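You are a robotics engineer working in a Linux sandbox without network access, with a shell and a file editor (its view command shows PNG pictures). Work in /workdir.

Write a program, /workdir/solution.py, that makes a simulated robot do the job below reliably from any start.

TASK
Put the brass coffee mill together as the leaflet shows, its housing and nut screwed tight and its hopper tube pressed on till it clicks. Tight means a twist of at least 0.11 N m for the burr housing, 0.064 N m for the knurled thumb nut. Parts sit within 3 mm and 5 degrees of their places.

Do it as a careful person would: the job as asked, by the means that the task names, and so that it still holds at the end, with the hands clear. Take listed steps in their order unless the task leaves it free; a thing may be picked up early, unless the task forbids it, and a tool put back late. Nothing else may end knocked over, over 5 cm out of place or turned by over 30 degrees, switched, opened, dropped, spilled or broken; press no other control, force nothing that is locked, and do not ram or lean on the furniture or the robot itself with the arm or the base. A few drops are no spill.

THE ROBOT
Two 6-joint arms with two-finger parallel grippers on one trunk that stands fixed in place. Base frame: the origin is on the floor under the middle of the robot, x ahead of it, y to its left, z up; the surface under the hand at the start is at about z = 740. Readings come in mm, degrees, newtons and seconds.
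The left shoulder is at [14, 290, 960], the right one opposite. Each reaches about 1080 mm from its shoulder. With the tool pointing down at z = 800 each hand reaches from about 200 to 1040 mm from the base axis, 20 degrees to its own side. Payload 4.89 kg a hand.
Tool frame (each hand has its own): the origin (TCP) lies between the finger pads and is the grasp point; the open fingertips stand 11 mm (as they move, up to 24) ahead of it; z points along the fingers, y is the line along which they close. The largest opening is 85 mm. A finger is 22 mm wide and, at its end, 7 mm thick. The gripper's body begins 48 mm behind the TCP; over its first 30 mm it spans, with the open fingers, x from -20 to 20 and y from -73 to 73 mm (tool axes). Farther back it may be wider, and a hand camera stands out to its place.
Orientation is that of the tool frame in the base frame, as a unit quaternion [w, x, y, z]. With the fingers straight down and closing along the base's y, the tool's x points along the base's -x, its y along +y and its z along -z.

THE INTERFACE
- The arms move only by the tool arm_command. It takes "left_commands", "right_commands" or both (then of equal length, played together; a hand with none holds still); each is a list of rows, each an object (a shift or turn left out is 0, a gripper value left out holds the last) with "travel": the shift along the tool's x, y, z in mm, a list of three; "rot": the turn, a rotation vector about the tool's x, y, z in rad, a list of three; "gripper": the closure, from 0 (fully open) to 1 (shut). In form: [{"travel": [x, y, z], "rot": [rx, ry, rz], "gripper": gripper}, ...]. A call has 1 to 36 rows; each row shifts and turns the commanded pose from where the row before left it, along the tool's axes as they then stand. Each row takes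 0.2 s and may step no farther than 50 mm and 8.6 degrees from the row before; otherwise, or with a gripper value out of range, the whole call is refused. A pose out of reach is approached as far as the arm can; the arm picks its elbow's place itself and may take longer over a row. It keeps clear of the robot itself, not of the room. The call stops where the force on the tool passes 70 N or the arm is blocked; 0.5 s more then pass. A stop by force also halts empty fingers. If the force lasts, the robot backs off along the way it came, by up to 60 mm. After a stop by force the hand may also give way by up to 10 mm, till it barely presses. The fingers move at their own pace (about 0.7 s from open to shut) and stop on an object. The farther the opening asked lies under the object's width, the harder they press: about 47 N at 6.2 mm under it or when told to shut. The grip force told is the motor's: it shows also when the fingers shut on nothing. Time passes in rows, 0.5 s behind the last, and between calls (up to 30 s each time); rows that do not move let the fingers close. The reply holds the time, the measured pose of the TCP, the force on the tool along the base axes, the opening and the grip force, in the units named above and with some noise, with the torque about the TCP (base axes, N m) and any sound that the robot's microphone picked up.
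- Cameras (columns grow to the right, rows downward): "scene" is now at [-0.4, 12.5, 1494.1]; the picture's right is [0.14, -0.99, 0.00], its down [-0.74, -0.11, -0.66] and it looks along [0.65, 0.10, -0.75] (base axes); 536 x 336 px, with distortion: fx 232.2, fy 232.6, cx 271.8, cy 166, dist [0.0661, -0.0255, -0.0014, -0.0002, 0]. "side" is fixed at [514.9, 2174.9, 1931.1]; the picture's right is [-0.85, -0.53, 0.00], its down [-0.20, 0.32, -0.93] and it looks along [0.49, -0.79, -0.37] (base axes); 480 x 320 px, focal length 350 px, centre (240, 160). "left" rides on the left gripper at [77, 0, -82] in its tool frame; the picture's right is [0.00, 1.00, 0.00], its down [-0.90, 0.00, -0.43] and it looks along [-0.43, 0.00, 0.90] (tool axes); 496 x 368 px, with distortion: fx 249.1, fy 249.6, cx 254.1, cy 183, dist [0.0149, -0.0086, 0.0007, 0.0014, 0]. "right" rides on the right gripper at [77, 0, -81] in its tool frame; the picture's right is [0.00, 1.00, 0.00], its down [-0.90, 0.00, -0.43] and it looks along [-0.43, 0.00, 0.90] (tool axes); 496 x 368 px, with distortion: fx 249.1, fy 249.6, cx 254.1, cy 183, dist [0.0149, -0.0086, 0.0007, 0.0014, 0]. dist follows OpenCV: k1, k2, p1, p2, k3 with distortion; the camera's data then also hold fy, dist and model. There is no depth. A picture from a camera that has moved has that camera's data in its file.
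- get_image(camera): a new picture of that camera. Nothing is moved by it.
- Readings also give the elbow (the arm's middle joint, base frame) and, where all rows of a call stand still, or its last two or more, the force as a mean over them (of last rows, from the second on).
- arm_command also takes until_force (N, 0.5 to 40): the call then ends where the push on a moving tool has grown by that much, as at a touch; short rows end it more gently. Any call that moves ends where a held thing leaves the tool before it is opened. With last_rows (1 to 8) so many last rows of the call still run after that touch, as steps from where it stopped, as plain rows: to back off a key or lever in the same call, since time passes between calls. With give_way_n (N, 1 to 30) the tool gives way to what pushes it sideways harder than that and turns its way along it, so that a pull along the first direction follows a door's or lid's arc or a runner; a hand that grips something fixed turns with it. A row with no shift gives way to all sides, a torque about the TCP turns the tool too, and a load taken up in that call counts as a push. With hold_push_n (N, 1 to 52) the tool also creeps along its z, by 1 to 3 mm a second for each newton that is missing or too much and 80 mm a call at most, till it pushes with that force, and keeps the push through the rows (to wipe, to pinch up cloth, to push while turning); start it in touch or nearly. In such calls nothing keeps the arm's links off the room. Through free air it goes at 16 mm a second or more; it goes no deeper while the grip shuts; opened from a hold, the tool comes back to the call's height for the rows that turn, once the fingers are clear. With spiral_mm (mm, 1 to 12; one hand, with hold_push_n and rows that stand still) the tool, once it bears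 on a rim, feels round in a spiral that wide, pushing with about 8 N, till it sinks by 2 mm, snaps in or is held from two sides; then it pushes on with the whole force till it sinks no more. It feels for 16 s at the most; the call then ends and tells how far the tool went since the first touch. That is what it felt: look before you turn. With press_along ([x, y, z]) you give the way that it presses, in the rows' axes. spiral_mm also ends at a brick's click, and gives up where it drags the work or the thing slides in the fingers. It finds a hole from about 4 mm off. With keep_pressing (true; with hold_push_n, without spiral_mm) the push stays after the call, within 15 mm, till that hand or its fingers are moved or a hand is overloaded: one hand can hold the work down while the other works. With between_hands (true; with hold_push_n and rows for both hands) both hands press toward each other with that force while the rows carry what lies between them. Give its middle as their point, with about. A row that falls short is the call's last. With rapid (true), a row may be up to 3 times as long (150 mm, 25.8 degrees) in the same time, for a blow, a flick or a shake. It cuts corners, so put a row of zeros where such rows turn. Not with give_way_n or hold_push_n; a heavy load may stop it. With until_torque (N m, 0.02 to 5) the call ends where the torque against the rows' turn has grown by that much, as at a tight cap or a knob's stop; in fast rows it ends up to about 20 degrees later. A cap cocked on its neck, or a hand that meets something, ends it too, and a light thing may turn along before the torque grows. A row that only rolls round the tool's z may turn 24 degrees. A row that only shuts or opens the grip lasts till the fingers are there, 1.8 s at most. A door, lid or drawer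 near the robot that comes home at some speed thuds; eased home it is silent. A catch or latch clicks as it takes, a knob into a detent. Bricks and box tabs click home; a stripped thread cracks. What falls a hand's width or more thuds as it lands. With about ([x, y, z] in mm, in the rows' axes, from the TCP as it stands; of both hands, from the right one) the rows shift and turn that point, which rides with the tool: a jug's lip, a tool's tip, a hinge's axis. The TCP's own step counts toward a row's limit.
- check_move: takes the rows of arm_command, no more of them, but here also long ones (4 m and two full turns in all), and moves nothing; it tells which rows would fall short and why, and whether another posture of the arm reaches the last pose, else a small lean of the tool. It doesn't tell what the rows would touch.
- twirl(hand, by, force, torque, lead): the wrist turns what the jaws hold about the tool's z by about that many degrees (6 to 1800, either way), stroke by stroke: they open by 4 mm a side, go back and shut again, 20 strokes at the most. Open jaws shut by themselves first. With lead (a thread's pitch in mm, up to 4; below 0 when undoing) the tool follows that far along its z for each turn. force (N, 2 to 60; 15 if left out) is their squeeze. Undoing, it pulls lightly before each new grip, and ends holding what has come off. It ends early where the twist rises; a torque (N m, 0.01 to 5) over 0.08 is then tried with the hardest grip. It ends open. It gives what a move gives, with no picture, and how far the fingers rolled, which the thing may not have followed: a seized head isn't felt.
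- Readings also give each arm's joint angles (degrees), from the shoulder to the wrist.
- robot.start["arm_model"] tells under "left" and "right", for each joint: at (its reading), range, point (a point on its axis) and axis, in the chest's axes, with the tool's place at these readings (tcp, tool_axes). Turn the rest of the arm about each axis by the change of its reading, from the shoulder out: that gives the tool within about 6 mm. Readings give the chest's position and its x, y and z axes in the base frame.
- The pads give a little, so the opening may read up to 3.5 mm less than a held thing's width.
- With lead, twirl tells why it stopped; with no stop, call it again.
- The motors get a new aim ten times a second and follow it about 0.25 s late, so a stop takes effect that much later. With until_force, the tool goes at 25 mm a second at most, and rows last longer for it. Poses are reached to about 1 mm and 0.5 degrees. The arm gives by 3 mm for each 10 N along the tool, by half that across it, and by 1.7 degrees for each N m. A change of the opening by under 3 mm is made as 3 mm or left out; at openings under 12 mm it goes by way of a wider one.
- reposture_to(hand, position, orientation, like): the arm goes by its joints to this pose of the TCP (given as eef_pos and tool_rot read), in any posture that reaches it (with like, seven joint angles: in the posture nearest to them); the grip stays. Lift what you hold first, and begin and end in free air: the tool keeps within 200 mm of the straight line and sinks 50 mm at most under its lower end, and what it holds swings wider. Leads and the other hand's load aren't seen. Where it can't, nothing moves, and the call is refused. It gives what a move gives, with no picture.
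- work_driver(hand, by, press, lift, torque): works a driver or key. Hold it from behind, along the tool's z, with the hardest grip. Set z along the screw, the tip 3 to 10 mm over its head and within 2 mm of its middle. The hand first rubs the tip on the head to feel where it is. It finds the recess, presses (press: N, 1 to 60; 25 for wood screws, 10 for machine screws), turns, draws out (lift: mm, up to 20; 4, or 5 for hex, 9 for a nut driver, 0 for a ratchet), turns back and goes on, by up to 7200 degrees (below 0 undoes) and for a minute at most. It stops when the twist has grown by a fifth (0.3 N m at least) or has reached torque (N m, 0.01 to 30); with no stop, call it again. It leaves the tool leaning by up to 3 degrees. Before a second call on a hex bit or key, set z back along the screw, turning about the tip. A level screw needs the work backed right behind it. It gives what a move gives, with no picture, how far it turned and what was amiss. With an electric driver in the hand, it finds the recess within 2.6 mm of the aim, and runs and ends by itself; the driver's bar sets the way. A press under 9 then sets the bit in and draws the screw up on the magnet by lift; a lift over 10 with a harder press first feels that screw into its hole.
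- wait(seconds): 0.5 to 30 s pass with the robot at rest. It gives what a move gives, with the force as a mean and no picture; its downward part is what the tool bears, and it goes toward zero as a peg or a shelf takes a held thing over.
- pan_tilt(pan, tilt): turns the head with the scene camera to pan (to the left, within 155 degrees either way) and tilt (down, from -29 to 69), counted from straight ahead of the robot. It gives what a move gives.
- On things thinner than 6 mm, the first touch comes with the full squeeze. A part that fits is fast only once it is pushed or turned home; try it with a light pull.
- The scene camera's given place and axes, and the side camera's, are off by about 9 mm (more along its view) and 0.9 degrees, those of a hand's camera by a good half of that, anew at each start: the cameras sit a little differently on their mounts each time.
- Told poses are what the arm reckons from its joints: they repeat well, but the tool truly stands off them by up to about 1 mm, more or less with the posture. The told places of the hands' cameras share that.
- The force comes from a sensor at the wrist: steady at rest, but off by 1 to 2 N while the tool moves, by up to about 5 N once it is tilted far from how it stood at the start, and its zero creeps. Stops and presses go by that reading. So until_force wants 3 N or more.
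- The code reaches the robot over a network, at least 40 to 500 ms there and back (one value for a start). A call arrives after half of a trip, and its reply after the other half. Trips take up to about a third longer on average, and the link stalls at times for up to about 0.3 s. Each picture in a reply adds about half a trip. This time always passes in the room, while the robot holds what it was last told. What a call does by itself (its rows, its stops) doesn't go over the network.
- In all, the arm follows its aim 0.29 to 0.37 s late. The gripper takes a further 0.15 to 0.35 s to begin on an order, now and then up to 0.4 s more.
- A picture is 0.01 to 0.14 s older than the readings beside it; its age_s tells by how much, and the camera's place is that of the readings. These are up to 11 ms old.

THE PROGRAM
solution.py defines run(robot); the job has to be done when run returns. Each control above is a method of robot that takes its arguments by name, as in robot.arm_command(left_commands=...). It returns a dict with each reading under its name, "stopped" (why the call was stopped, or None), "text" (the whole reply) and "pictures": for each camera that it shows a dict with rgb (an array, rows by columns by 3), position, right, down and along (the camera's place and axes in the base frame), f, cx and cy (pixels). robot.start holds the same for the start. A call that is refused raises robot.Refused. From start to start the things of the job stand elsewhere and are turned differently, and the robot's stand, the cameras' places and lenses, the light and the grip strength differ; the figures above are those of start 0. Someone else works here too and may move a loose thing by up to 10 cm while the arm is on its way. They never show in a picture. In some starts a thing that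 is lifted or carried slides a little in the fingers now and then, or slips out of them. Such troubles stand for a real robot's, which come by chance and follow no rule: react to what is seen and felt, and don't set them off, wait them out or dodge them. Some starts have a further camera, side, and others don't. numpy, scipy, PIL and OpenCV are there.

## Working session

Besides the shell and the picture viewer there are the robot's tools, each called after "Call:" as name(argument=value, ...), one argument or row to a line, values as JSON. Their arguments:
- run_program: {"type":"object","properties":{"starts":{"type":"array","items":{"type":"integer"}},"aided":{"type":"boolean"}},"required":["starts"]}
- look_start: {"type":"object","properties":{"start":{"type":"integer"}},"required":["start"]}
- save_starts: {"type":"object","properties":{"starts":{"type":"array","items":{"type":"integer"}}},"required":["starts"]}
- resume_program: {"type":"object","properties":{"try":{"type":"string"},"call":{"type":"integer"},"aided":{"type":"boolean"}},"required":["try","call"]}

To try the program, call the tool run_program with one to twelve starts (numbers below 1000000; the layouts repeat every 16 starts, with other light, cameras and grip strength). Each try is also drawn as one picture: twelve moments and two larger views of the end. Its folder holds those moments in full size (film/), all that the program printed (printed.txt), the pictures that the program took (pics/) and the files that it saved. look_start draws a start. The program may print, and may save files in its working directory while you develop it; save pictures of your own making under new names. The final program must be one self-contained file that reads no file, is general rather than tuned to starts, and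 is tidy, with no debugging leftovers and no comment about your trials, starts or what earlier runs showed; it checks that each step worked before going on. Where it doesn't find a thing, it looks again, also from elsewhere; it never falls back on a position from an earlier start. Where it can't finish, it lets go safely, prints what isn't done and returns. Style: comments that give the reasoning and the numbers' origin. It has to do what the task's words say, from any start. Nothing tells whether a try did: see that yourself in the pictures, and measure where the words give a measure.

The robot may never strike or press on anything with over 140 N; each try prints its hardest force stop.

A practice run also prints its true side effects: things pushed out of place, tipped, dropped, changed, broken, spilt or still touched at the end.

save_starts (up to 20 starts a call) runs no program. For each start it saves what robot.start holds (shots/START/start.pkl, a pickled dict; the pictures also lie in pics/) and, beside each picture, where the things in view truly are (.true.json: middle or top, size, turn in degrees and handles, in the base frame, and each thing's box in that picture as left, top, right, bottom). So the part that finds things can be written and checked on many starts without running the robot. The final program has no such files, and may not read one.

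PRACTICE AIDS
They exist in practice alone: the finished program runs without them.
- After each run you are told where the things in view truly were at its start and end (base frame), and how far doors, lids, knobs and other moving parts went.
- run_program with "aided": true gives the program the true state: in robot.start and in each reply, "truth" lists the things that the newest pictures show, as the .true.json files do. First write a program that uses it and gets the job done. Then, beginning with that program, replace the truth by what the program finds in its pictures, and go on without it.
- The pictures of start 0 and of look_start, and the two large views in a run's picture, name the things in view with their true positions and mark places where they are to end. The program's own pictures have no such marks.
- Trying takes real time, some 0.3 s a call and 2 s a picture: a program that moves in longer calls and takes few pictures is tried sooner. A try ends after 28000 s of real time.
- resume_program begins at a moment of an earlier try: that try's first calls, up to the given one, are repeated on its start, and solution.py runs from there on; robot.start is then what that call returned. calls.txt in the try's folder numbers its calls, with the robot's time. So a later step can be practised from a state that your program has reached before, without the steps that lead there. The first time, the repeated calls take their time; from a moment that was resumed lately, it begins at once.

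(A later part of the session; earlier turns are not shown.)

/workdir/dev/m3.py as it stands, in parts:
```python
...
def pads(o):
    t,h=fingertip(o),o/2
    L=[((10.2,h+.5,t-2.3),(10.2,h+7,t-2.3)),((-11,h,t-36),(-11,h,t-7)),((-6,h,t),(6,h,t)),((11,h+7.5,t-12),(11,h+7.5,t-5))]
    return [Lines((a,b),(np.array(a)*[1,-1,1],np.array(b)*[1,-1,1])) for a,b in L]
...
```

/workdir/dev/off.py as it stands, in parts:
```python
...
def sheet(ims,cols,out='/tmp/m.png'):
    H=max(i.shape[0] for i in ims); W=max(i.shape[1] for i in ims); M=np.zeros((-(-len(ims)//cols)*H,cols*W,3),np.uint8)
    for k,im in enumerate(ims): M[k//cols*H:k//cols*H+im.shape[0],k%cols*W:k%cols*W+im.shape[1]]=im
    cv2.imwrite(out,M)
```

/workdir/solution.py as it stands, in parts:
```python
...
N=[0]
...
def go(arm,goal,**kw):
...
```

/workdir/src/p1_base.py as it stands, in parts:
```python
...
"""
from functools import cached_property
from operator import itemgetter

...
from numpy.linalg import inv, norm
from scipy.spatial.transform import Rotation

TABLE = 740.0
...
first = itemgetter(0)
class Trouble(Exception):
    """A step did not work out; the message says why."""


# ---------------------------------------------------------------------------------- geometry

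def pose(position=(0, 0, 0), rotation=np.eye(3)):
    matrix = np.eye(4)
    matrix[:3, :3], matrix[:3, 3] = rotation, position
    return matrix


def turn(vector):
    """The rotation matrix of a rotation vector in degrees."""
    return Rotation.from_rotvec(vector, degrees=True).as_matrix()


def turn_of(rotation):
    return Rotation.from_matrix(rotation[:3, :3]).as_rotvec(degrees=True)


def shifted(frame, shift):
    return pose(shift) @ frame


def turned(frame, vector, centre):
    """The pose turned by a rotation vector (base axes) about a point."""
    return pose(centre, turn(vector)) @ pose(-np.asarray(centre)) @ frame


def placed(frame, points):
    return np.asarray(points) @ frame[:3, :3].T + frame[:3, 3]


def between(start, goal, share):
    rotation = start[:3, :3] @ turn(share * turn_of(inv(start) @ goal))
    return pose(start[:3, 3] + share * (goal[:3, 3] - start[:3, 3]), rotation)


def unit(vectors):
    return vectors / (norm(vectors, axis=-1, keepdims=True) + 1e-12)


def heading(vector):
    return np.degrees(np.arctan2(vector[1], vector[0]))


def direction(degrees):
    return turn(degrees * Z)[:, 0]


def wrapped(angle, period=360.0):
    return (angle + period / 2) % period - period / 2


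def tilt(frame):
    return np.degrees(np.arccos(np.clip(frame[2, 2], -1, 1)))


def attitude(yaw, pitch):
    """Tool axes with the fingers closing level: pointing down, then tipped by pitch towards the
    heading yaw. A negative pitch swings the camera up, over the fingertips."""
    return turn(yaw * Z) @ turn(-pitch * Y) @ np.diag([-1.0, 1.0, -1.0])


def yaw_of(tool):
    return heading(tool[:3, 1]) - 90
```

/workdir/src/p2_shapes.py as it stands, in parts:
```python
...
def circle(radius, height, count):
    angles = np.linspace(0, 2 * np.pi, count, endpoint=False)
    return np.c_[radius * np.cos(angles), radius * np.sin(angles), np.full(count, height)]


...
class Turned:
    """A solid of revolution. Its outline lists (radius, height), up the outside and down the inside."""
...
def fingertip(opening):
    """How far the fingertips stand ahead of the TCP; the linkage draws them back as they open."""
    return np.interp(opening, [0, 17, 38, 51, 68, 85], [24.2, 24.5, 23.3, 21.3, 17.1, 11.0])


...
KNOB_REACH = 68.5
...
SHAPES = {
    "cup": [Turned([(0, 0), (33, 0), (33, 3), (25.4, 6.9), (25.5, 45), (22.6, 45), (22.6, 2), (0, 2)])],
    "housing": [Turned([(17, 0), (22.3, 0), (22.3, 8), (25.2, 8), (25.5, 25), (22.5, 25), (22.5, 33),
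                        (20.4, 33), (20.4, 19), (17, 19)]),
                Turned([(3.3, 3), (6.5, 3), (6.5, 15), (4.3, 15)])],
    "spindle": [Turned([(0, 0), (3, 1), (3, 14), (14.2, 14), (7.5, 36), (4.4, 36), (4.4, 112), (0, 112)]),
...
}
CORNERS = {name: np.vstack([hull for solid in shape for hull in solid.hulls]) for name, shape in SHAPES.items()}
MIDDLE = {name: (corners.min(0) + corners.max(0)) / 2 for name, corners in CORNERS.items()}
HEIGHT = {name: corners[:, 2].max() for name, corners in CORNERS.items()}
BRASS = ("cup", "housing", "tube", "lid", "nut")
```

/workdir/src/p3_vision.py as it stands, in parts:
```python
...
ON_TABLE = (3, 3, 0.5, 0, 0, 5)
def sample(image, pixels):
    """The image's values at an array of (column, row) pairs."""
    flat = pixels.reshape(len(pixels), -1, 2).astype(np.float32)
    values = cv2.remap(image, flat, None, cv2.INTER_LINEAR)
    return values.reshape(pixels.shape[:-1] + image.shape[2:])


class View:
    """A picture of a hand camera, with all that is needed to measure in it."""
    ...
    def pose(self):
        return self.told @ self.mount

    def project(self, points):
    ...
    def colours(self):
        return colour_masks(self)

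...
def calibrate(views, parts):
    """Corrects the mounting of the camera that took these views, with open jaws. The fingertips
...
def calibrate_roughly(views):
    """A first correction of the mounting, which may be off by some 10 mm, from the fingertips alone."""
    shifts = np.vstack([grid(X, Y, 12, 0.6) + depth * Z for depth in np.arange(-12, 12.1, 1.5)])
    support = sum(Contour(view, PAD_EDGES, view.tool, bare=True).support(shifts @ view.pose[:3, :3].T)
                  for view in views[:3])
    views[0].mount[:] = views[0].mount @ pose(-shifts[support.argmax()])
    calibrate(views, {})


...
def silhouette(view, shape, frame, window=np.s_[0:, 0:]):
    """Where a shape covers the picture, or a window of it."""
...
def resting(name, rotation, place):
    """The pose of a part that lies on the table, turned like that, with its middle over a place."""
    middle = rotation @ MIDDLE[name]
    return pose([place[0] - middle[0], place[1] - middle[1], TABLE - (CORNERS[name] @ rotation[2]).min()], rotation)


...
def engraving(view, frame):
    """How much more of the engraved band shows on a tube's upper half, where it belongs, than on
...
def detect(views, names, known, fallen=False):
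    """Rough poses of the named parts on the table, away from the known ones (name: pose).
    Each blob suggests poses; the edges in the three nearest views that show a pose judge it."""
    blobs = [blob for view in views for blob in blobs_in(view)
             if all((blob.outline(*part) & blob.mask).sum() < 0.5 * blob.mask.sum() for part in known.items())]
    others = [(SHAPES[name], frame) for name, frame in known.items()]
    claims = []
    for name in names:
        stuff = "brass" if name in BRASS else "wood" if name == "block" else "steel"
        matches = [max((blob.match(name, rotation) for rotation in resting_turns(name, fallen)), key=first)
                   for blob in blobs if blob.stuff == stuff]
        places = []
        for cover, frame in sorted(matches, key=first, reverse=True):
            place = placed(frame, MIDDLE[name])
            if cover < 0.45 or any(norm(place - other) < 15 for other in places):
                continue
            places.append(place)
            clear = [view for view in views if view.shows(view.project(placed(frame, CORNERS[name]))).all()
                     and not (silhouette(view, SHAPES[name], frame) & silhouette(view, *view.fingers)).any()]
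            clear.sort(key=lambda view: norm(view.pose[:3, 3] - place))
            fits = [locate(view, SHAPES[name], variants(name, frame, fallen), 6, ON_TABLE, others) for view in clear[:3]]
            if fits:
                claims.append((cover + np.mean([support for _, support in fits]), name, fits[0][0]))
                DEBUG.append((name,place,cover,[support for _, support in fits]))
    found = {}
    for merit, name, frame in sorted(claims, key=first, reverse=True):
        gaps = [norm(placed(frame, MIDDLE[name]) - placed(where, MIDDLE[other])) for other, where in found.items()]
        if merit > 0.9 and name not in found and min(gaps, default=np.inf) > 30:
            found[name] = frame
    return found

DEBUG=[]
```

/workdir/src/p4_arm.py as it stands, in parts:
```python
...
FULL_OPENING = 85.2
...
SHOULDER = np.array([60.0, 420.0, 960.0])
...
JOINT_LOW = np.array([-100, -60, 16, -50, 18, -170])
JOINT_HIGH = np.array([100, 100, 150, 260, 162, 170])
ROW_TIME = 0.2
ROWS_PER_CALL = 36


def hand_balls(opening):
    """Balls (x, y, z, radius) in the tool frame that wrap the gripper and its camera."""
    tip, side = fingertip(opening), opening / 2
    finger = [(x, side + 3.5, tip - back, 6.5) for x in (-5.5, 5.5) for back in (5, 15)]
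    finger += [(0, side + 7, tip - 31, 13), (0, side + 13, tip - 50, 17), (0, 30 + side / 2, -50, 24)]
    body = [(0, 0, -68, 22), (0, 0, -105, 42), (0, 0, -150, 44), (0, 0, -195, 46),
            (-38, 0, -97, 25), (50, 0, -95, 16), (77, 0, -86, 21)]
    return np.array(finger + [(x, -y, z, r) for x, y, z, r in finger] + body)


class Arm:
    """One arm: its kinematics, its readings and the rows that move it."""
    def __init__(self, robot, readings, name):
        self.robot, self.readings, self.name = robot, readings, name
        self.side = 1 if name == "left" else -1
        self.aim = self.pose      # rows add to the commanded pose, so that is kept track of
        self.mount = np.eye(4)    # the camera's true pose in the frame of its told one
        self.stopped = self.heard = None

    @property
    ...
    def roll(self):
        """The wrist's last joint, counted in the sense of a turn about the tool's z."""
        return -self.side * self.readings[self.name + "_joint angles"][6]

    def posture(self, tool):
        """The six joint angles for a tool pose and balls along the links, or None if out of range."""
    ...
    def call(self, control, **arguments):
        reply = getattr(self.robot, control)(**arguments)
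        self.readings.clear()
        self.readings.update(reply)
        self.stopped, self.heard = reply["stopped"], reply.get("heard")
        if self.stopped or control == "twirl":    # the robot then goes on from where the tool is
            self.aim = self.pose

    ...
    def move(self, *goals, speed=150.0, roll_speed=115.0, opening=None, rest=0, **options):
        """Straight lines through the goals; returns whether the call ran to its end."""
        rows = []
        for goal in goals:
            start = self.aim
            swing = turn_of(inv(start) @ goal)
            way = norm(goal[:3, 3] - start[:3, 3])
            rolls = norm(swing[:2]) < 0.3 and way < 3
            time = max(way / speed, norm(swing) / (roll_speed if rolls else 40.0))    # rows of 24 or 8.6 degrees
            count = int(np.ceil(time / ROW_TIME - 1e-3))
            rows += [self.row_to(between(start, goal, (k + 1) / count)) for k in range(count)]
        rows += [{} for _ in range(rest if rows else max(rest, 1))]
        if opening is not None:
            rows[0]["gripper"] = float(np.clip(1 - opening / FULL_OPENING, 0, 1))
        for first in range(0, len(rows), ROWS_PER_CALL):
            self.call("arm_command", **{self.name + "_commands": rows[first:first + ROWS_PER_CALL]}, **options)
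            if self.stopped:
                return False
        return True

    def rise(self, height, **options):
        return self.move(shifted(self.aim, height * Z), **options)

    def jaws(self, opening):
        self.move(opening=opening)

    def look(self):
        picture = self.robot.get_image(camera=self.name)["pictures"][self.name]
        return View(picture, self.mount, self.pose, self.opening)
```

```bash
cd /workdir
python3 - <<'E'
s=open('src/p2_shapes.py').read()
i=s.index('CORNERS = {')
s=s[:i]+'''# The height of each part's underside in the finished mill, in the leaflet's order.
SEAT = {"cup": 0, "housing": 37, "spindle": 40, "ring": 56, "tube": 62, "lid": 131, "crank": 152, "nut": 166}
BODY = ("cup", "housing", "ring", "tube", "lid")
SHAPES.update({"mill up to the " + top: [Turned(solid.outline + [0, SEAT[name]])
                                         for name in BODY[:BODY.index(top) + 1] for solid in SHAPES[name]]
               for top in BODY[1:]})


def cloud(shape):
    """Points some 8 mm apart all over a shape, for judging clearances."""
    hulls = [hull for solid in shape for hull in solid.hulls]
    points = np.vstack([np.linspace(hull, np.roll(hull, by, 0), 12).reshape(-1, 3)
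                        for hull in hulls for by in (1, 2, len(hull) // 2)])
    return points[np.unique(points // 8, axis=0, return_index=True)[1]]


CLOUD = {name: cloud(shape) for name, shape in SHAPES.items()}
'''+s[i:]
s=s.replace('''BRASS = ("cup", "housing", "tube", "lid", "nut")\n''','''STUFF = {**dict.fromkeys(SHAPES, "brass"), "spindle": "steel", "ring": "steel", "crank": "steel", "block": "wood"}\n''')
open('src/p2_shapes.py','w').write(s)

s=open('src/p3_vision.py').read()
s=s.replace('''        stuff = "brass" if name in BRASS else "wood" if name == "block" else "steel"\n''','').replace("blob.stuff == stuff]","blob.stuff == STUFF[name]]")
s=s.replace('''                claims.append((cover + np.mean([support for _, support in fits]), name, fits[0][0]))
                DEBUG.append((name,place,cover,[support for _, support in fits]))
''','''                frame = fits[0][0]
                if name == "tube" and sum(engraving(view, fit[0]) for view, fit in zip(clear, fits)) < -0.3:
                    frame = turned(frame, 180 * frame[:3, 0], placed(frame, MIDDLE[name]))
                claims.append((cover + np.mean([support for _, support in fits]), name, frame))
''').replace("\nDEBUG=[]\n","")
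s=s.replace("np.arange(-12, 12.1, 1.5)","np.arange(-18, 18.1, 1.5)")
open('src/p3_vision.py','w').write(s)

s=open('src/p4_arm.py').read()
s=s.replace('''        self.stopped = self.heard = None
''','''        self.home = pose([430, self.side * 560, 1060], attitude(0, 0))    # out of the other arm's way
        self.station = self.aim   # where it waits while the other arm works
        self.load = None
        self.stopped, self.heard = None, ""
''')
s=s.replace('''        self.stopped, self.heard = reply["stopped"], reply.get("heard")
        if self.stopped or control == "twirl":    # the robot then goes on from where the tool is''','''        self.stopped = reply["stopped"]
        self.heard += str(reply.get("heard") or "")
        if self.stopped:    # the robot then goes on from where the tool is''')
s=s.replace("rolls = norm(swing[:2]) < 0.3 and way < 3","rolls = norm(swing[:2]) < 0.3 and way < 0.02 * abs(swing[2])")
s=s.replace('''        for first in range(0, len(rows), ROWS_PER_CALL):
            self.call("arm_command", **{self.name + "_commands": rows[first:first + ROWS_PER_CALL]}, **options)''','''        for done in range(0, len(rows), ROWS_PER_CALL):
            self.call("arm_command", **{self.name + "_commands": rows[done:done + ROWS_PER_CALL]}, **options)''')
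s=s.replace('''    def look(self):''','''    def spin(self, angle, lead=0.0, **options):
        """Rolls the tool about its own z, advancing by lead per turn."""
        steps = np.linspace(0, angle, int(abs(angle) / 92) + 2)[1:]
        return self.move(*[self.aim @ pose(lead * step / 360 * Z, turn(step * Z)) for step in steps], **options)

    def centre(self, point, place):
        """Brings a point (tool frame, well below the TCP) over a place. The arm only stops at whole
        millimetres, so the last fraction is made up by leaning the hand, by a degree at most."""
        for _ in range(3):
            lever = self.pose[:3, :3] @ point
            miss = (place - placed(self.pose, point)) * [1, 1, 0]
            if abs(miss).max() > 0.6:
                self.move(shifted(self.aim, np.round(miss)))
            elif norm(miss) > 0.2:
                lean = np.degrees(np.cross(lever[2] * Z, miss)) / lever[2] ** 2
                self.move(turned(self.aim, lean, self.aim[:3, 3]))

    def bear(self, push, zero):
        """Bears down with that force and no sideways load; zero is the force read out of touch."""
        for _ in range(3):
            miss = push * Z - (self.force - zero)
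            if norm(miss) > 2.5:
                self.move(shifted(self.aim, -GIVE * miss), speed=25, rest=2)

    def ease(self):
        """Takes back a push, so that the hand does not spring down when it lets go."""
        bent = self.pose[2, 3] - self.aim[2, 3]
        if bent > 0.7:
            self.rise(bent, speed=40)

    @property
    def held(self):
        """The pose of the part in the fingers."""
        return self.pose @ self.load.frame

    def check_load(self):
        if self.load and abs(self.opening - self.load.width) > 4:    # the pads give by up to 3.5 mm
            name, self.load = self.load.name, None
            raise Missing(name, "is not in the fingers")

    def release(self):
        self.ease()
        self.load = None
        self.jaws(self.opening + 16)

    def look(self):''')
s=s.replace('''ROWS_PER_CALL = 36
''','''ROWS_PER_CALL = 36
GIVE = np.array([0.15, 0.15, 0.42])    # mm per N, measured with the tool pointing down

# A part in the fingers: its pose in the tool frame and its width between the pads.
Load = namedtuple("Load", "name frame width")
''')
open('src/p4_arm.py','w').write(s)

s=open('src/p1_base.py').read()
s=s.replace("from functools import","from collections import namedtuple\nfrom functools import").replace("from operator import","from itertools import product\nfrom operator import")
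s=s.replace("from scipy.spatial.transform","from scipy.spatial.distance import cdist\nfrom scipy.spatial.transform")
s=s.replace('''    """A step did not work out; the message says why."""
''','''    """A step did not work out; the message says why."""


class Missing(Trouble):
    """A part is not where it was thought to be, and has to be looked for."""

    def __init__(self, name, how):
        super().__init__(f"the {name} {how}")
        self.name = name
''')
open('src/p1_base.py','w').write(s)
E
cat > src/p5_bench.py <<'E'


# ---------------------------------------------------------------------- handling loose parts

PLUMB = -40.0    # at this pitch the camera is straight over the pads' lowest corners
YAWS = range(-180, 180, 15)
SEEN = 0.3       # support of a fit: 0.5 to 0.9 on the part itself, under 0.2 on bare table
# The width between the pads, and how far down a part they may reach and still clear the mill.
GRIPS = {"cup": (51, 22), "housing": (51, 12), "spindle": (8.8, 72), "ring": (40, 15.5),
         "tube": (51, 42), "lid": (51, 7.5), "crank": (16, 3), "nut": (19, 3)}
# From these places (x, y, yaw of the left hand, mirrored for the right) the cameras cover all
# of the table that the arms reach.
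SURVEY = [(600, 430, 0), (800, 430, -80), (780, 100, 0), (600, 60, 0)]
SURVEY_HEIGHT = TABLE + 300


def grasp(point, yaw, pitch, width):
    """The tool pose that has the lowest parts of the pads on either side of a point."""
    rotation = attitude(yaw, pitch)
    return pose(point - rotation @ [11 * np.sign(pitch), 0, fingertip(width)], rotation)


def holds(name, frame, pitches, by_knob=False):
    """Tool poses that grip a part as it lies, each with the load that it gives."""
    width, low = (19, 12) if by_knob else GRIPS[name]
    axis = by_knob * KNOB_REACH * X
    yaws = heading(frame[:3, 0]) + np.array([0, 180]) if name == "crank" and not by_knob else YAWS
    point = placed(frame, axis + low * Z)
    if tilt(frame) > 45:
        point = placed(frame, axis + MIDDLE[name][2] * Z) - 14 * Z    # its axis crosses the whole pad
        point[2] = max(point[2], TABLE + 3)
        yaws = heading(frame[:3, 2]) + np.array([0, 180]) if tilt(frame) < 135 else YAWS
    tools = [grasp(point, yaw, pitch, width) for yaw in yaws for pitch in pitches]
    return [(tool, Load(name, inv(tool) @ frame, width)) for tool in tools]


def sweep(start, goal, winding, stride):
    """Poses one row apart from start to goal, with extra whole turns (winding) about the vertical."""
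    swing = wrapped(yaw_of(goal) - yaw_of(start)) + winding
    unturned = turned(goal, -swing * Z, goal[:3, 3])
    angle = np.hypot(swing, norm(turn_of(inv(start) @ unturned)))
    shares = np.linspace(0, 1, int(max(norm(goal[:3, 3] - start[:3, 3]) / stride, angle / 7.8)) + 2)
    poses = [between(start, unturned, share) for share in shares]
    return [turned(frame, share * swing * Z, frame[:3, 3]) for frame, share in zip(poses, shares)]


class Bench:
    """Knows where things lie on the table, and moves hands and parts about among them."""

    def __init__(self, robot):
        readings = dict(robot.start)
        self.arms = [Arm(robot, readings, name) for name in ("left", "right")]
        self.parts = {}                  # poses of the things that are in no hand
        self.walls = np.zeros((0, 3))    # tops of what may stand behind the free table
        self.spots = np.zeros((0, 3))    # places well inside the free table
        self.dazzled = set()             # arms whose pictures are washed out

    def other(self, arm):
        return self.arms[arm is self.arms[0]]

    # Planning

    def room(self, arm, tool, opening, load=None, touching=()):
        """The least gap round an arm and its load. Things count as solid right down to the table."""
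        balls = arm.balls(tool, opening)
        if balls is None:
            return -np.inf
        gaps = list((balls[:, 2] - balls[:, 3] - TABLE)[balls[:, 3] > 15])    # only the pads go right down
        waiting = self.other(arm).balls(self.other(arm).station, self.other(arm).opening)
        if waiting is not None:
            gaps.append((cdist(balls[:, :3], waiting[:, :3]) - balls[:, 3:] - waiting[:, 3]).min())
        if load:
            balls = np.vstack([balls, np.insert(placed(tool @ load.frame, CLOUD[load.name]), 3, 2.0, axis=1)])
        points = np.vstack([self.walls] + [placed(frame, CLOUD[name]) for name, frame in self.parts.items()
                                           if name not in touching])
        apart = np.hypot(cdist(balls[:, :2], points[:, :2]), np.maximum(balls[:, 2:3] - points[:, 2], 0))
        return (apart - balls[:, 3:]).min(initial=min(gaps))

    def merit(self, arm, tools, opening, load=None, touching=()):
        """How well some poses suit an arm, by the room round it and in its joints; 0 if they don't."""
        room, ease = 15, 40
        for tool in tools:
            room = min(room, self.room(arm, tool, opening, load, touching))
            if room < 4:
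                return 0
            joints = arm.posture(tool)[0]
            ease = min(ease, *(joints - JOINT_LOW), *(JOINT_HIGH - joints))
        rolling = abs(-arm.side * joints[5] - arm.roll)
        return (room + ease / 3 + (360 - rolling) / 100) * (0.1 if arm in self.dazzled else 1)

    def travel(self, arm, goal, opening=None):
        """Goes up, across as low as there is room, and down to the goal."""
        other = self.other(arm)
        if norm(other.aim[:3, 3] - other.station[:3, 3]) > 30:
            self.travel(other, other.station)
        speed = 130 if arm.load else 220
        widest = max(arm.opening, opening or 0)
        lowest = max(arm.aim[2, 3], goal[2, 3])
        # Far out the hand cannot turn every way, so it may have to come nearer to the shoulder first.
        for nearer, height, winding in product((0, 0.15, 0.3), np.arange(lowest, max(lowest, 1100) + 1, 30), (0, 360, -360)):
            ends = [shifted(end, (height - end[2, 3]) * Z) for end in (arm.aim, goal)]
            inner = [shifted(end, nearer * (SHOULDER * [1, arm.side, 1] - end[:3, 3]) * [1, 1, 0]) for end in ends]
            legs = (ends[0], inner[0], 0), (*inner, winding), (inner[1], ends[1], 0)
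            path = [tool for leg in legs for tool in sweep(*leg, speed * ROW_TIME)]
            if all(map(arm.posture, path)) and all(self.room(arm, tool, widest, arm.load) > 14 for tool in path):
                arm.move(*path, goal, speed=speed, opening=opening, rest=1)
                arm.check_load()
                if norm(arm.pose[:3, 3] - goal[:3, 3]) > 5:
                    raise Trouble(f"the {arm.name} arm was stopped on its way")
                return
        raise Trouble(f"there is no free way for the {arm.name} arm")

    def park(self):
        for arm in sorted(self.arms, key=lambda arm: -norm(arm.aim[:3, 3] - arm.station[:3, 3])):
            self.travel(arm, arm.home)
            arm.station = arm.home

    # Looking

    def overview(self, arm, places):
        views = []
        for x, y, yaw in places:
            tool = pose([x, y, SURVEY_HEIGHT], attitude(yaw, 0))
            if self.room(arm, tool, FULL_OPENING) > 14:
                self.travel(arm, tool, None if arm.load else FULL_OPENING)
                views.append(arm.look())
        return views

    def survey(self, arm):
        return self.overview(arm, np.array(SURVEY) * [1, arm.side, arm.side])

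    def explore(self):
        """Looks over the whole table: finds the parts, corrects the cameras and maps the free space."""
        self.park()
        views = {arm: self.survey(arm) for arm in self.arms}
        glare = {arm: np.mean([view.rgb.min(2) > 250 for view in views[arm]]) for arm in self.arms}
        self.dazzled = {arm for arm in self.arms if glare[arm] > max(0.04, glare[self.other(arm)])}
        for arm in self.arms:
            calibrate_roughly(views[arm])
        clear = [view for arm in self.arms if arm not in self.dazzled for view in views[arm]]
        self.parts = detect(clear, [name for name in SEAT if name != "spindle"] + ["block"], {})
        for arm in self.arms:
            calibrate(views[arm], self.parts)
        self.walls, self.spots = map_table([view for arm in self.arms for view in views[arm]])

    def find(self, name, near):
        """Looks for a thing round a place, then all over the table."""
        self.parts.pop(name, None)
        arms = sorted(self.arms, key=lambda arm: (arm in self.dazzled, norm(arm.pose[:3, 3] - near)))
        # The clear part of the picture is centred some 30 mm beyond the hand; 840 is its reach up there.
        shoulder = SHOULDER * [1, arms[0].side, 1]
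        way = (near - 30 * X - shoulder) * [1, 1, 0]
        x, y, _ = shoulder + way * min(1, 790 / norm(way))
        views = self.overview(arms[0], [(x, y - 40, 0), (x - 40, y + 40, 0)])
        for arm in [None] + arms:
            views += self.survey(arm) if arm else []
            self.parts.update(detect(views, [name], self.parts, fallen=name in GRIPS))
            if name in self.parts:
                return
        raise Trouble(f"the {name} is nowhere to be seen")

    def hiding(self, name):
        """The things that may hide some of the named one."""
        return [(SHAPES[other], frame) for other, frame in self.parts.items() if other != name] + [
            (SHAPES[arm.load.name], arm.held) for arm in self.arms if arm.load and arm.load.name != name]

    def spot(self, view, name, reach):
        """Measures a thing where it is expected."""
        frame, support = locate(view, SHAPES[name], [self.parts[name]], reach, ON_TABLE, self.hiding(name))
        if support < SEEN:
            raise Missing(name, "is not where it was")
        self.parts[name] = frame

    # Taking and putting down

    def hover(self, tool, load):
        """The pose over a hold from which the fingertips (up to 27 mm below the TCP) clear the part."""
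        top = placed(tool @ load.frame, CORNERS[load.name])[:, 2].max()
        return shifted(tool, (top + 47 - tool[2, 3]) * Z)

    def ranked(self, choices, touching=()):
        """The possible ones among some holds, the best first, as (arm, load)."""
        rated = [(self.merit(arm, [tool, self.hover(tool, load)], load.width + 28, None, touching), arm, load)
                 for arm in self.arms for tool, load in choices]
        return [(arm, load) for merit, arm, load in sorted(rated, key=first, reverse=True) if merit]

    def reach_for(self, arm, load):
        """Brings the open fingers round a part. It is measured from above, and once more between
        the fingers, since it may be moved up to the last moment."""
        def tool():
            return self.parts[load.name] @ inv(load.frame)

        self.travel(arm, self.hover(tool(), load), load.width + 28)
        self.spot(arm.look(), load.name, 12)
        arm.move(self.hover(tool(), load))
        free = arm.move(tool(), speed=25, until_force=6)
        self.spot(arm.look(), load.name, 4)
        if not free:
            raise Trouble(f"the fingers met something on their way to the {load.name}")
        if norm(tool()[:3, 3] - arm.pose[:3, 3]) > 1:
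            arm.move(tool())

    def take(self, arm, load):
        self.reach_for(arm, load)
        arm.jaws(0)
        frame = inv(arm.pose) @ self.parts.pop(load.name)
        frame[1, 3] = load.frame[1, 3]    # the jaws centre what they close on
        arm.load = load._replace(frame=frame)
        arm.check_load()
        arm.rise(25, speed=60)
        arm.check_load()

    def free_spots(self, name):
        """Places with room for a hand all round, those first that both arms reach best."""
        spots = self.spots
        for other, frame in self.parts.items():
            if other != name:    # what stands tall has to clear the hand's camera as well
                gap = 115 if placed(frame, CORNERS[other])[:, 2].max() > TABLE + 100 else 62
                spots = spots[cdist(spots[:, :2], placed(frame, CLOUD[other])[:, :2]).min(1) > gap]
        return sorted(spots, key=stretch)

    def resting_tool(self, arm, load, rotation):
        """A tool pose that sets the load down on a free spot, turned like that but at any heading."""
        for spot in self.free_spots(load.name)[:200:10]:
            tools = [resting(load.name, turn(yaw * Z) @ rotation, spot) @ inv(load.frame) for yaw in YAWS]
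            merit, tool = max(((self.merit(arm, [tool, self.hover(tool, load)], load.width + 16, None, [load.name]), tool)
                               for tool in tools), key=first)
            if merit:
                return tool
        return None

    def put_down(self, arm, tool):
        name = arm.load.name
        self.travel(arm, shifted(tool, 12 * Z))
        arm.rise(-18, speed=12, until_force=4)
        self.parts[name] = resting(name, (tool @ arm.load.frame)[:3, :3], placed(arm.held, MIDDLE[name]))
        arm.release()
        self.spot(arm.look(), name, 8)

    def shift(self, name):
        """Moves a part to a handy spot; one that is not upright is given a quarter turn towards that."""
        frame = self.parts[name]
        upright = tilt(frame) < 45
        for arm, load in self.ranked(holds(name, frame, (PLUMB, 0, -PLUMB) if upright else (-45, 30, 45), name == "crank")):
            tool = frame @ inv(load.frame)
            rotation = frame[:3, :3]
            if not upright:    # the hand swings through its lowest attitude
                rotation = turn(90 * unit(np.cross(tool[:3, 2], -Z))) @ rotation
                if tilt(rotation) > tilt(frame) - 45:
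                    continue
            rotation = levelled(rotation) if tilt(rotation) < 45 else rotation
            if self.resting_tool(arm, load, rotation) is not None:
                self.take(arm, load)
                self.put_down(arm, self.resting_tool(arm, load, rotation))
                return
        raise Trouble(f"no hand can take the {name} where it lies")
E
python3 - <<'E'
s=open('/workdir/src/p1_base.py').read()
s=s.replace('''def attitude(''','''def leaning(axis):
    """The least rotation that takes the vertical to an axis."""
    return turn(np.degrees(np.arccos(np.clip(unit(axis)[2], -1, 1))) * unit(np.cross(Z, axis)))


def levelled(frame):
    """The frame's rotation with its tilt taken out."""
    return leaning(frame[:3, 2]).T @ frame[:3, :3]


def attitude(''')
open('/workdir/src/p1_base.py','w').write(s)
s=open('/workdir/src/p4_arm.py').read()
s=s.replace('''def hand_balls(''','''def stretch(place):
    """How far the farther shoulder is from a place."""
    return np.hypot(place[0] - SHOULDER[0], abs(place[1]) + SHOULDER[1])


def hand_balls(''')
open('/workdir/src/p4_arm.py','w').write(s)
s=open('/workdir/src/p3_vision.py').read()
s+='''

def map_table(views):
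    """Points along the top of whatever may stand behind the visible table (the leaflet there is
    265 mm high), and places on it that are at least 60 mm from its border."""
    cells = np.stack(np.meshgrid(np.arange(300, 1300, 10.0), np.arange(-900, 901, 10.0), TABLE, indexing="ij"), -1)[:, :, 0]
    free = np.zeros(cells.shape[:2], np.uint8)
    for view in views:
        table = cv2.blur(view.colours["table"].astype(np.float32), (9, 9))
        free |= sample(table, view.project(cells)) > 0.6
    free = cv2.morphologyEx(free, cv2.MORPH_OPEN, np.ones((3, 3), np.uint8))
    free = cv2.morphologyEx(free, cv2.MORPH_CLOSE, np.ones((11, 11), np.uint8))    # over the parts themselves
    border = cv2.dilate(free, np.ones((3, 3), np.uint8)) > free
    behind = np.cumsum(free, 0) > 15
    return cells[border & behind] + 265 * Z, cells[cv2.distanceTransform(free, cv2.DIST_L2, 5) > 6]
'''
open('/workdir/src/p3_vision.py','w').write(s)
E
cat > src/p6_job.py <<'E'


# ------------------------------------------------------------------------------ the assembly

# The narrow places that each part passes on its way down: what it has to be centred on, the
# height on the part of the opening that meets it, and the heights of the part's underside just
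# before and past it. Housing and nut come to rest on their threads, the tube on its catch.
Passage = namedtuple("Passage", "guide level before past")
PASSAGES = {
    "housing": [Passage("body", 0, 48, 41)],
    "spindle": [Passage("body", 0, 56, 40)],
    "ring": [Passage("tip", 0, 181, 140), Passage("body", 0, 73, 56)],
    "tube": [Passage("tip", 60, 120, 88), Passage("body", 0, 84, 64)],
    "lid": [Passage("tip", 15, 165, 143), Passage("body", 0, 140, 131)],
    "crank": [Passage("tip", 0, 179, 169), Passage("square", 0, 166, 152)],
    "nut": [Passage("tip", 0, 179, 172.5)],
}
# Where to try next when a part lands on an edge: rings of places, or turns for the crank's square.
SIDESTEPS = np.vstack([np.zeros(3), circle(0.6, 0, 6), circle(1.2, 0, 10)])
SQUARE_TURNS = [0] + [sign * angle for angle in range(6, 46, 6) for sign in (1, -1)]
STROKE = 320.0    # of the wrist's 350 degrees


class Assembly(Bench):
    def __init__(self, robot):
        super().__init__(robot)
        self.mill = "cup"    # the name of the shape that the mill's body has so far
        self.riders = []     # the parts on the mill that are kept track of by themselves

    @property
    def on_mill(self):
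        return [self.mill] + self.riders

    def persist(self, step, *arguments):
        """Runs a step, and after a trouble runs it again from how things then are."""
        lost = None
        for tries_left in reversed(range(6)):
            try:
                if lost:
                    self.look_for(*lost)
                    lost = None
                return step(*arguments)
            except Trouble as trouble:
                if not tries_left:
                    raise
                print(f"Trying again: {trouble}.")
                arm = max(self.arms, key=lambda arm: norm(arm.aim[:3, 3] - arm.station[:3, 3]))
                if not arm.load:
                    arm.release()
                if isinstance(trouble, Missing):
                    lost = trouble.name, arm.pose[:3, 3]

    def look_for(self, name, near):
        if name in self.on_mill:
            before = self.parts[self.mill]
            riders = {rider: self.parts.pop(rider) for rider in self.riders}
            self.find(self.mill, near)
            self.parts.update(riders)
            self.carry_riders(before)
        else:
            self.find(name, near)

    def carry_riders(self, before):
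        for name in self.riders:
            self.parts[name] = shifted(self.parts[name], self.parts[self.mill][:3, 3] - before[:3, 3])

    def join(self, name):
        """From now on a seated part counts as one with the mill's body."""
        self.riders.remove(name)
        del self.parts[name]
        self.parts["mill up to the " + name] = self.parts.pop(self.mill)
        self.mill = "mill up to the " + name

    # Measuring

    def spot_mill(self, view, reach):
        before = self.parts[self.mill]
        self.parts[self.mill] = pose([*before[:2, 3], TABLE])
        self.spot(view, self.mill, reach)
        self.carry_riders(before)

    def spot_tip(self, view, reach):
        """Measures how the spindle leans in its bush."""
        frame, others = self.parts["spindle"], self.hiding("spindle")
        foot = self.parts[self.mill][:3, 3] + SEAT["spindle"] * Z
        end, support = locate(view, SHAPES["spindle"][2:], [frame], reach, (3, 3, 0, 0, 0, 0), others)
        if support > SEEN:
            self.parts["spindle"] = pose(foot, leaning(placed(end, HEIGHT["spindle"] * Z) - foot) @ levelled(frame))

    def spot_load(self, view, arm):
        """Measures the part in the fingers, where it can slide, and tip about the closing line."""
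        name, across = arm.load.name, view.tool[:3, 1]
        ahead = np.cross(across, Z)
        play = np.block([[np.array([2 * ahead, 0.5 * across, Z]), np.zeros((3, 3))], [np.zeros(3), across]])
        frame, support = locate(view, SHAPES[name], [arm.held], 4, play, axes=(ahead, Z))
        if support < SEEN:
            raise Trouble(f"the {name} has moved in the fingers")
        arm.load = arm.load._replace(frame=inv(view.tool) @ frame)

    # Setting a part on the mill

    def approach(self, arm, load):
        """The best tool pose beside the mill, from which the camera sees it past the load; None
        if the arm cannot set the load on from any side."""
        top = HEIGHT["spindle"] + SEAT["spindle"] if "spindle" in self.riders else HEIGHT[self.mill]
        beside = max(PASSAGES[load.name][-1].before, 80)
        best = 0, None
        for yaw in YAWS:
            seated = pose(self.parts[self.mill][:3, 3], turn(yaw * Z)) @ inv(load.frame)
            way = [shifted(seated, height * Z) for height in (SEAT[load.name], top + 40)]
            if load.name == "crank":
                way += [turned(way[0], angle * Z, self.parts[self.mill][:3, 3]) for angle in (-90, -45, 45, 90)]
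            aside = shifted(seated, beside * Z + 75 * direction(yaw_of(seated)))
            merit = min(self.merit(arm, way, load.width + 16, None, self.on_mill + [load.name]),
                        self.merit(arm, [aside, shifted(aside, 80 * Z)], load.width, load, [load.name]))
            best = max(best, (merit, aside), key=first)
        return best[1]

    def fetch(self, name):
        """Takes a part with the camera straight over it, if need be after moving or righting it."""
        for _ in range(4):
            if name not in self.parts:
                raise Missing(name, "has not been seen yet")
            if tilt(self.parts[name]) < 45:
                for arm, load in self.ranked(holds(name, self.parts[name], [PLUMB]), self.on_mill):
                    if self.approach(arm, load) is not None:
                        self.take(arm, load)
                        return arm
            self.shift(name)
        raise Trouble(f"the {name} cannot be brought upright into a hand")

    def guide(self, passage):
        """The point that a passage is centred on."""
        if passage.guide == "body":
            return self.parts[self.mill][:3, 3]
        return placed(self.parts["spindle"], HEIGHT["spindle"] * Z)

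    def feed(self, arm, passage, rotation):
        """Lowers the held part through a passage; where it lands on an edge, it is lifted and tried
        a little to one side."""
        if passage.guide == "square":
            rotation = turn(wrapped(heading(self.parts["spindle"][:3, 0]) - heading(rotation[:, 0]), 90) * Z) @ rotation
            trials = [(np.zeros(3), angle) for angle in SQUARE_TURNS]
        else:
            trials = [(step, 0) for step in SIDESTEPS]
        for step, angle in trials:
            place = self.guide(passage) + step
            start = pose([*place[:2], TABLE + passage.before], turn(angle * Z) @ rotation) @ inv(arm.load.frame)
            arm.move(start, speed=25, until_force=6)
            arm.centre(placed(arm.load.frame, passage.level * Z), place)
            arm.rise(passage.past - passage.before - 2.5, speed=10, until_force=4)
            arm.check_load()
            height = arm.held[2, 3] - TABLE
            if height < passage.past + 1.8:
                return
            arm.rise(passage.before - height, speed=40)
        raise Trouble(f"the {arm.load.name} does not go in")

    def set_on(self, name):
        """Sets a part on the mill and lets go of it."""
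        arm = next((arm for arm in self.arms if arm.load), None) or self.fetch(name)
        aside = self.approach(arm, arm.load)
        if aside is None:
            raise Trouble(f"the {arm.name} arm cannot bring the {name} to the mill")
        self.travel(arm, aside)
        # Part and mill are measured in one picture, so what is left of the camera's error drops out.
        view = arm.look()
        self.spot_load(view, arm)
        self.spot_mill(view, 10)
        if "spindle" in self.riders:
            self.spot_tip(view, 10 if name in ("ring", "tube") else 3)    # the tube's hub steadies it
        rotation = levelled(arm.held)
        top = max(placed(self.parts[part], CORNERS[part])[:, 2].max() for part in self.on_mill)
        self.travel(arm, pose([*self.guide(PASSAGES[name][0])[:2], top + 6], rotation) @ inv(arm.load.frame))
        arm.look()
        for passage in PASSAGES[name]:
            self.feed(arm, passage, rotation)
        self.parts[name] = arm.held
        arm.release()
        self.spot(arm.look(), name, 8)
        self.riders.append(name)

    # Fastening

    def overhead(self, name, width, low):
        """The arm that best reaches a part on the mill from straight above, and its hold there."""
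        self.parts[name] = frame = pose(self.parts[name][:3, 3])
        tools = [grasp(placed(frame, low * Z), yaw, 0, width) for yaw in YAWS]
        ranked = self.ranked([(tool, Load(name, inv(tool) @ frame, width)) for tool in tools], self.on_mill)
        if not ranked:
            raise Trouble(f"no hand reaches the {name} from above")
        return ranked[0]

    def screw(self, arm, load, lead, squeeze, pushes, torque):
        """Turns a part clockwise, one stroke for each push, till it twice refuses at that torque."""
        for push in pushes:
            arm.spin(-STROKE / 2 - arm.roll, rest=2)
            zero = arm.force
            arm.jaws(load.width - squeeze)
            arm.bear(push, zero)
            tight = not arm.spin(STROKE - 20, lead, until_torque=torque)
            if tight:
                arm.bear(push, zero)
                tight = not arm.spin(20, roll_speed=10, until_torque=torque)
            arm.ease()
            arm.jaws(load.width + 12)
            if tight:
                return
        raise Trouble(f"the {load.name} does not come tight")

    def screw_housing(self):
        """The fingertips grip the spigot and bear on the shoulder under it. The push holds the cup
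        still by its friction on the table, some 0.011 N m per N."""
        arm, load = self.overhead("housing", 45, 26.5)
        self.reach_for(arm, load)
        self.screw(arm, load, 2.0, 8, (12, 22, 22, 28, 34, 40), 0.16)
        arm.look()
        self.join("housing")

    def press_tube(self):
        """Presses on the rim with both fingertips, harder and harder, till the catch clicks."""
        arm, load = self.overhead("tube", 42, HEIGHT["tube"] + 3)
        self.travel(arm, shifted(self.parts["tube"] @ inv(load.frame), 20 * Z), load.width)
        self.spot(arm.look(), "tube", 6)
        arm.move(self.parts["tube"] @ inv(load.frame), rest=2)
        zero = arm.force
        for push in range(12, 61, 8):
            arm.bear(push, zero)
            if any("snap" in each.heard for each in self.arms):
                break
        height = arm.pose[2, 3] - fingertip(load.width) - HEIGHT["tube"] - TABLE
        arm.ease()
        arm.rise(15)
        if not any("snap" in each.heard for each in self.arms):
            raise Trouble(f"the tube does not click, {height - SEAT['tube']:.1f} mm over its seat")
        self.join("tube")

    def stop_crank(self, helper, worker):
        """Stands the helper's shut fingers just ahead of the knob, so that the spindle cannot turn
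        along with the nut."""
        axis, crank = self.parts[self.mill][:3, 3], heading(self.parts["crank"][:3, 0])
        best = 0, None
        for ahead, pitch in product(range(25, 330, 10), (70, 60)):
            bearing = crank - ahead
            tool = grasp(axis + (KNOB_REACH - 8) * direction(bearing) + (SEAT["crank"] + 4) * Z, bearing + 180, pitch, 0)
            merit = self.merit(helper, [tool, shifted(tool, 60 * Z)], 0, None, ["crank"])
            best = max(best, (merit * (1 - ahead / 1000), tool), key=first)
        if best[1] is None:
            raise Trouble("the second hand cannot get at the crank")
        return best[1]

    def screw_nut(self):
        arm, load = self.overhead("nut", 19, 3)
        helper = self.other(arm)
        arm.station = self.parts["nut"] @ inv(load.frame)
        post = self.stop_crank(helper, arm)
        arm.station = arm.home
        self.travel(helper, shifted(post, 45 * Z), 0)
        helper.move(post, speed=25, until_force=5)
        helper.station = post
        self.reach_for(arm, load)
        self.screw(arm, load, 1.0, 2.5, [6] * 12, 0.11)
        arm.look()

    def site_cup(self):
        """The mill is built where both hands reach it and have room."""
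        if "block" in self.parts:
            self.parts["spindle"] = shifted(self.parts["block"], 5 * Z)
        place = self.parts["cup"][:3, 3]
        if stretch(place) > 830 or cdist([place], self.free_spots("cup")).min() > 8:
            self.shift("cup")

    def set_ring(self):
        self.set_on("ring")
        self.join("ring")

    def set_lid(self):
        self.set_on("lid")
        self.join("lid")

    def steps(self):
        return [("find the parts", self.explore),
                ("stand the cup within reach", self.site_cup),
                ("set the burr housing on the cup", self.set_on, "housing"),
                ("screw the housing tight", self.screw_housing),
                ("put the spindle in", self.set_on, "spindle"),
                ("put the ring burr in", self.set_ring),
                ("set the hopper tube on", self.set_on, "tube"),
                ("press the tube till it clicks", self.press_tube),
                ("put the lid on", self.set_lid),
                ("put the crank on", self.set_on, "crank"),
                ("set the thumb nut on", self.set_on, "nut"),
                ("screw the nut tight", self.screw_nut)]


def run(robot):
    assembly = Assembly(robot)
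    steps = assembly.steps()
    try:
        while steps:
            assembly.persist(*steps[0][1:])
            print("Done:", steps.pop(0)[0])
    except (Trouble, robot.Refused) as trouble:
        print(f"Stopped: {trouble}. Not done: {', '.join(map(first, steps))}.")
    assembly.park()
E
cat > dev/harness.py <<'E'


# ======== dev harness (never in the final program)
import pickle as _pk, time as _tm, traceback as _tb, sys as _sys
np.set_printoptions(precision=2, suppress=True, linewidth=200)
_S = {'n': 0, 'calls': 0, 't': 0, 'truth': {}, 'log': None}
_NM = {'mill cup':'cup','burr housing':'housing','burr spindle':'spindle','ring burr':'ring','hopper tube':'tube','domed lid':'lid','mill crank':'crank','knurled thumb nut':'nut','spindle block':'block'}
def _log(*a):
    _S['log'].write(' '.join(map(str, a)) + '\n'); _S['log'].flush()
_print = print
def print(*a):
    _log('##', f"t={_S['t']:.0f}", *a)
    if not str(a[0]).startswith('Done'): _print(f"t={_S['t']:.0f}", *a)
def _P(T): return f"{T[:3,3]} tilt {turn_of(leaning(T[:3,2]))[:2]} hd {heading(T[:3,0]):.1f}"
def _who():
    f = _sys._getframe(2); out = []
    while f and len(out) < 3:
        if f.f_code.co_name not in ('move', 'rise', 'w', '<listcomp>', 'persist'): out.append(f.f_code.co_name)
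        f = f.f_back
    return '<'.join(out[:2])
_call = Arm.call
def _c(self, control, **a):
    _call(self, control, **a); r = self.readings; _S['t'] = r['t']; _S['calls'] += 1
    rows = a.get(self.name + '_commands', [])
    T = self.pose
    _log(f"c{_S['calls']} t={r['t']:.1f} {self.name[0]} {_who()} n={len(rows)} p={T[:3,3]} daim={(self.aim-T)[:3,3].round(1)} yaw={yaw_of(T):.1f} q7={self.roll:.0f} w={self.opening} g={r[self.name+'_gripper_force']} F={self.force} Tz={self.twist}",
         ('STOP ' + str(self.stopped)[:70]) if self.stopped else '', ('HEARD ' + str(r.get('heard'))) if r.get('heard') else '')
Arm.call = _c
def _look(self):
    r = self.robot.get_image(camera=self.name); p = dict(r['pictures'][self.name]); _S['n'] += 1; _S['calls'] += 1
    v = View(p, self.mount, self.pose, self.opening)
    p['rgb'] = cv2.imencode('.png', np.asarray(p['rgb']))[1]
    who = _who(); job = _S['job']
    _pk.dump({'pic': p, 'arm': self.name, 'tool': self.pose, 'opening': self.opening, 'truth': r.get('truth'), 'mount': self.mount.copy(),
              'parts': dict(job.parts), 'load': self.load and tuple(self.load), 'mill': job.mill}, open(f"v{_S['n']:03d}_{who.split('<')[0]}.pkl", 'wb'))
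    tr = [f"{_NM[t['name']]} {t['centre'][:2]} z{t['foot_top_z'][0]:.0f} y{t['yaw']:.0f} t{t['tilt']}" for t in r.get('truth') or []
          if t['name'] in _NM and norm(np.array(t['centre'][:2]) - self.pose[:2, 3]) < 100]
    _log(f"v{_S['n']:03d} {who}", '; '.join(tr).replace('.0', ''))
    return v
Arm.look = _look
_locate = locate
def locate(view, shape, guesses, *a, **k):
    T, s = _locate(view, shape, guesses, *a, **k)
    who = _who()
    if 'detect' not in who:
        name = next((n for n in SHAPES if SHAPES[n] is shape), '?')
        _log(f"   fit {who} {name} s={s:.2f} {_P(T)} moved {(T - guesses[0])[:3,3]}")
    return T, s
_detect = detect
def detect(*a, **k):
    F = _detect(*a, **k)
    for n, T in F.items(): _log('   detect', n, _P(T))
    return F
_init = Assembly.__init__
def _i(self, robot): _init(self, robot); _S['job'] = self
Assembly.__init__ = _i
_steps = Assembly.steps
Assembly.steps = lambda self: _steps(self)[:STEPS]
_run = run
def run(robot):
    _S['log'] = open('log.txt', 'w'); t = _tm.process_time()
    try: _run(robot)
    except Exception: print(_tb.format_exc()[-900:])
    for a in _S['job'].arms: _log('mount', a.name, a.mount[:3, 3], turn_of(a.mount))
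    print(f"end cpu {_tm.process_time()-t:.0f} calls {_S['calls']}")
E
cat > dev/build.sh <<'E'
#!/bin/bash
# build.sh [dev [steps]]
cd /workdir; cat src/p*.py > solution.py
if [ "$1" = dev ]; then echo "STEPS = ${2:-99}" >> solution.py; cat dev/harness.py >> solution.py; fi
python3 -c "compile(open('solution.py').read(),'s','exec')" && wc -l solution.py
E
chmod +x dev/build.sh; dev/build.sh dev
cat > /tmp/a.py <<'E'
exec(open('dev/off.py').read())
print({n:len(c) for n,c in CLOUD.items()})
ims=[]
for d in sorted(glob.glob('runs/026*')):
    V=[load(f) for f in sorted(glob.glob(d+'/v*survey.pkl'))]
    w,s=map_table(V); im=np.zeros((250,450,3),np.uint8)
    P=lambda p:(int((900-p[1])/4),int((1300-p[0])/4))
    for p in s: cv2.circle(im,P(p),1,(0,120,0),-1)
    for p in w: cv2.circle(im,P(p),1,(0,0,255),-1)
    tr={}; [tr.update(v.truth) for v in V]
    for n,T in tr.items():
        for p in placed(T,CLOUD[n]): cv2.circle(im,P(p),1,(0,255,255),-1)
    ims.append(im)
sheet(ims,3)
E
python3 /tmp/a.py
```

```text
1473 solution.py
{'cup': 144, 'housing': 129, 'spindle': 104, 'ring': 72, 'tube': 209, 'lid': 92, 'crank': 70, 'nut': 24, 'block': 124, 'mill up to the housing': 238, 'mill up to the ring': 274, 'mill up to the tube': 436, 'mill up to the lid': 501}
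```

View /tmp/m.png

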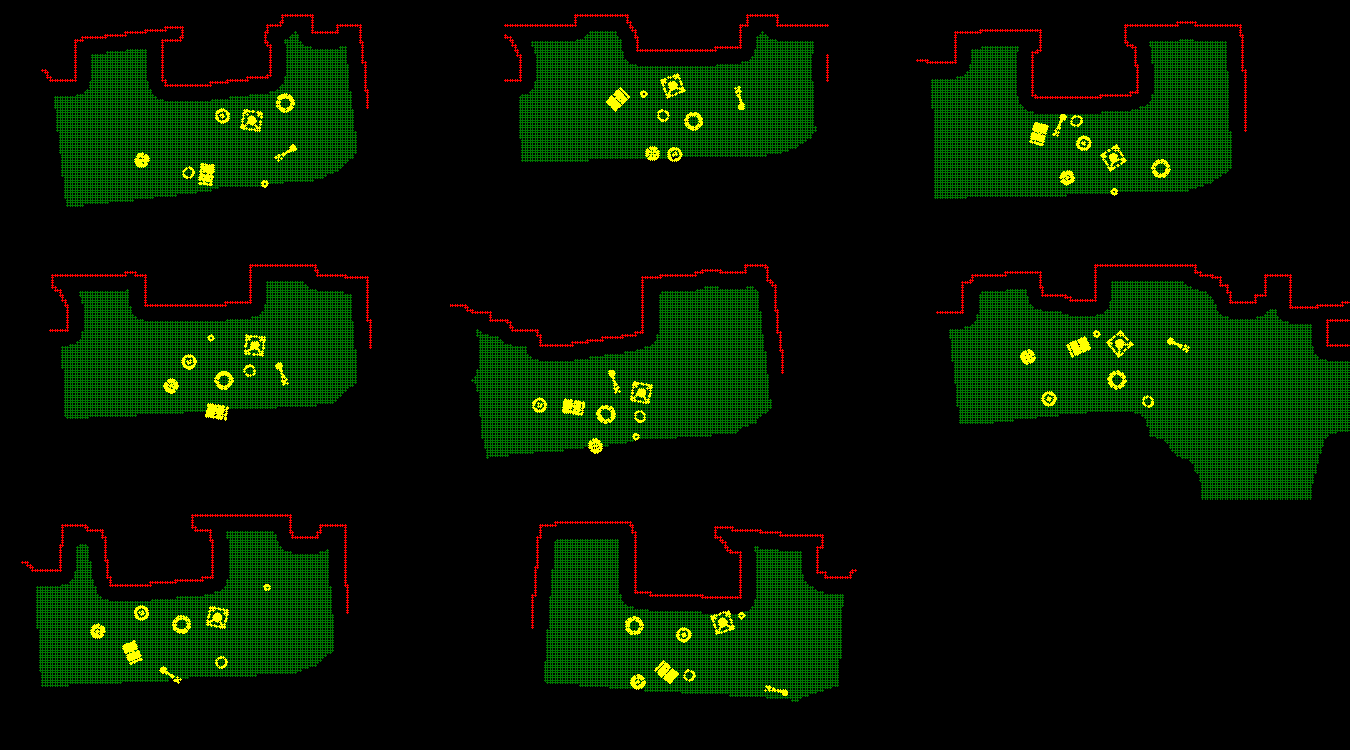

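```bash
cd /workdir && python3 - <<'E'
s=open('src/p3_vision.py').read()
s=s.replace('''    free = np.zeros(cells.shape[:2], np.uint8)
    for view in views:
        table = cv2.blur(view.colours["table"].astype(np.float32), (9, 9))
        free |= sample(table, view.project(cells)) > 0.6
    free = cv2.morphologyEx(free, cv2.MORPH_OPEN, np.ones((3, 3), np.uint8))
''','''    votes = 0
    for view in views:
        vote = (view.colours["table"] - 0.4) * ~silhouette(view, *view.fingers)
        votes += sample(cv2.blur(vote, (9, 9)), view.project(cells))
    free = cv2.morphologyEx((votes > 0).astype(np.uint8), cv2.MORPH_OPEN, np.ones((3, 3), np.uint8))
''')
open('src/p3_vision.py','w').write(s)
s=open('src/p5_bench.py').read()
s=s.replace("map_table([view for arm in self.arms for view in views[arm]])","map_table(clear)")
open('src/p5_bench.py','w').write(s)
E
dev/build.sh dev 6
```

```text
1473 solution.py
```

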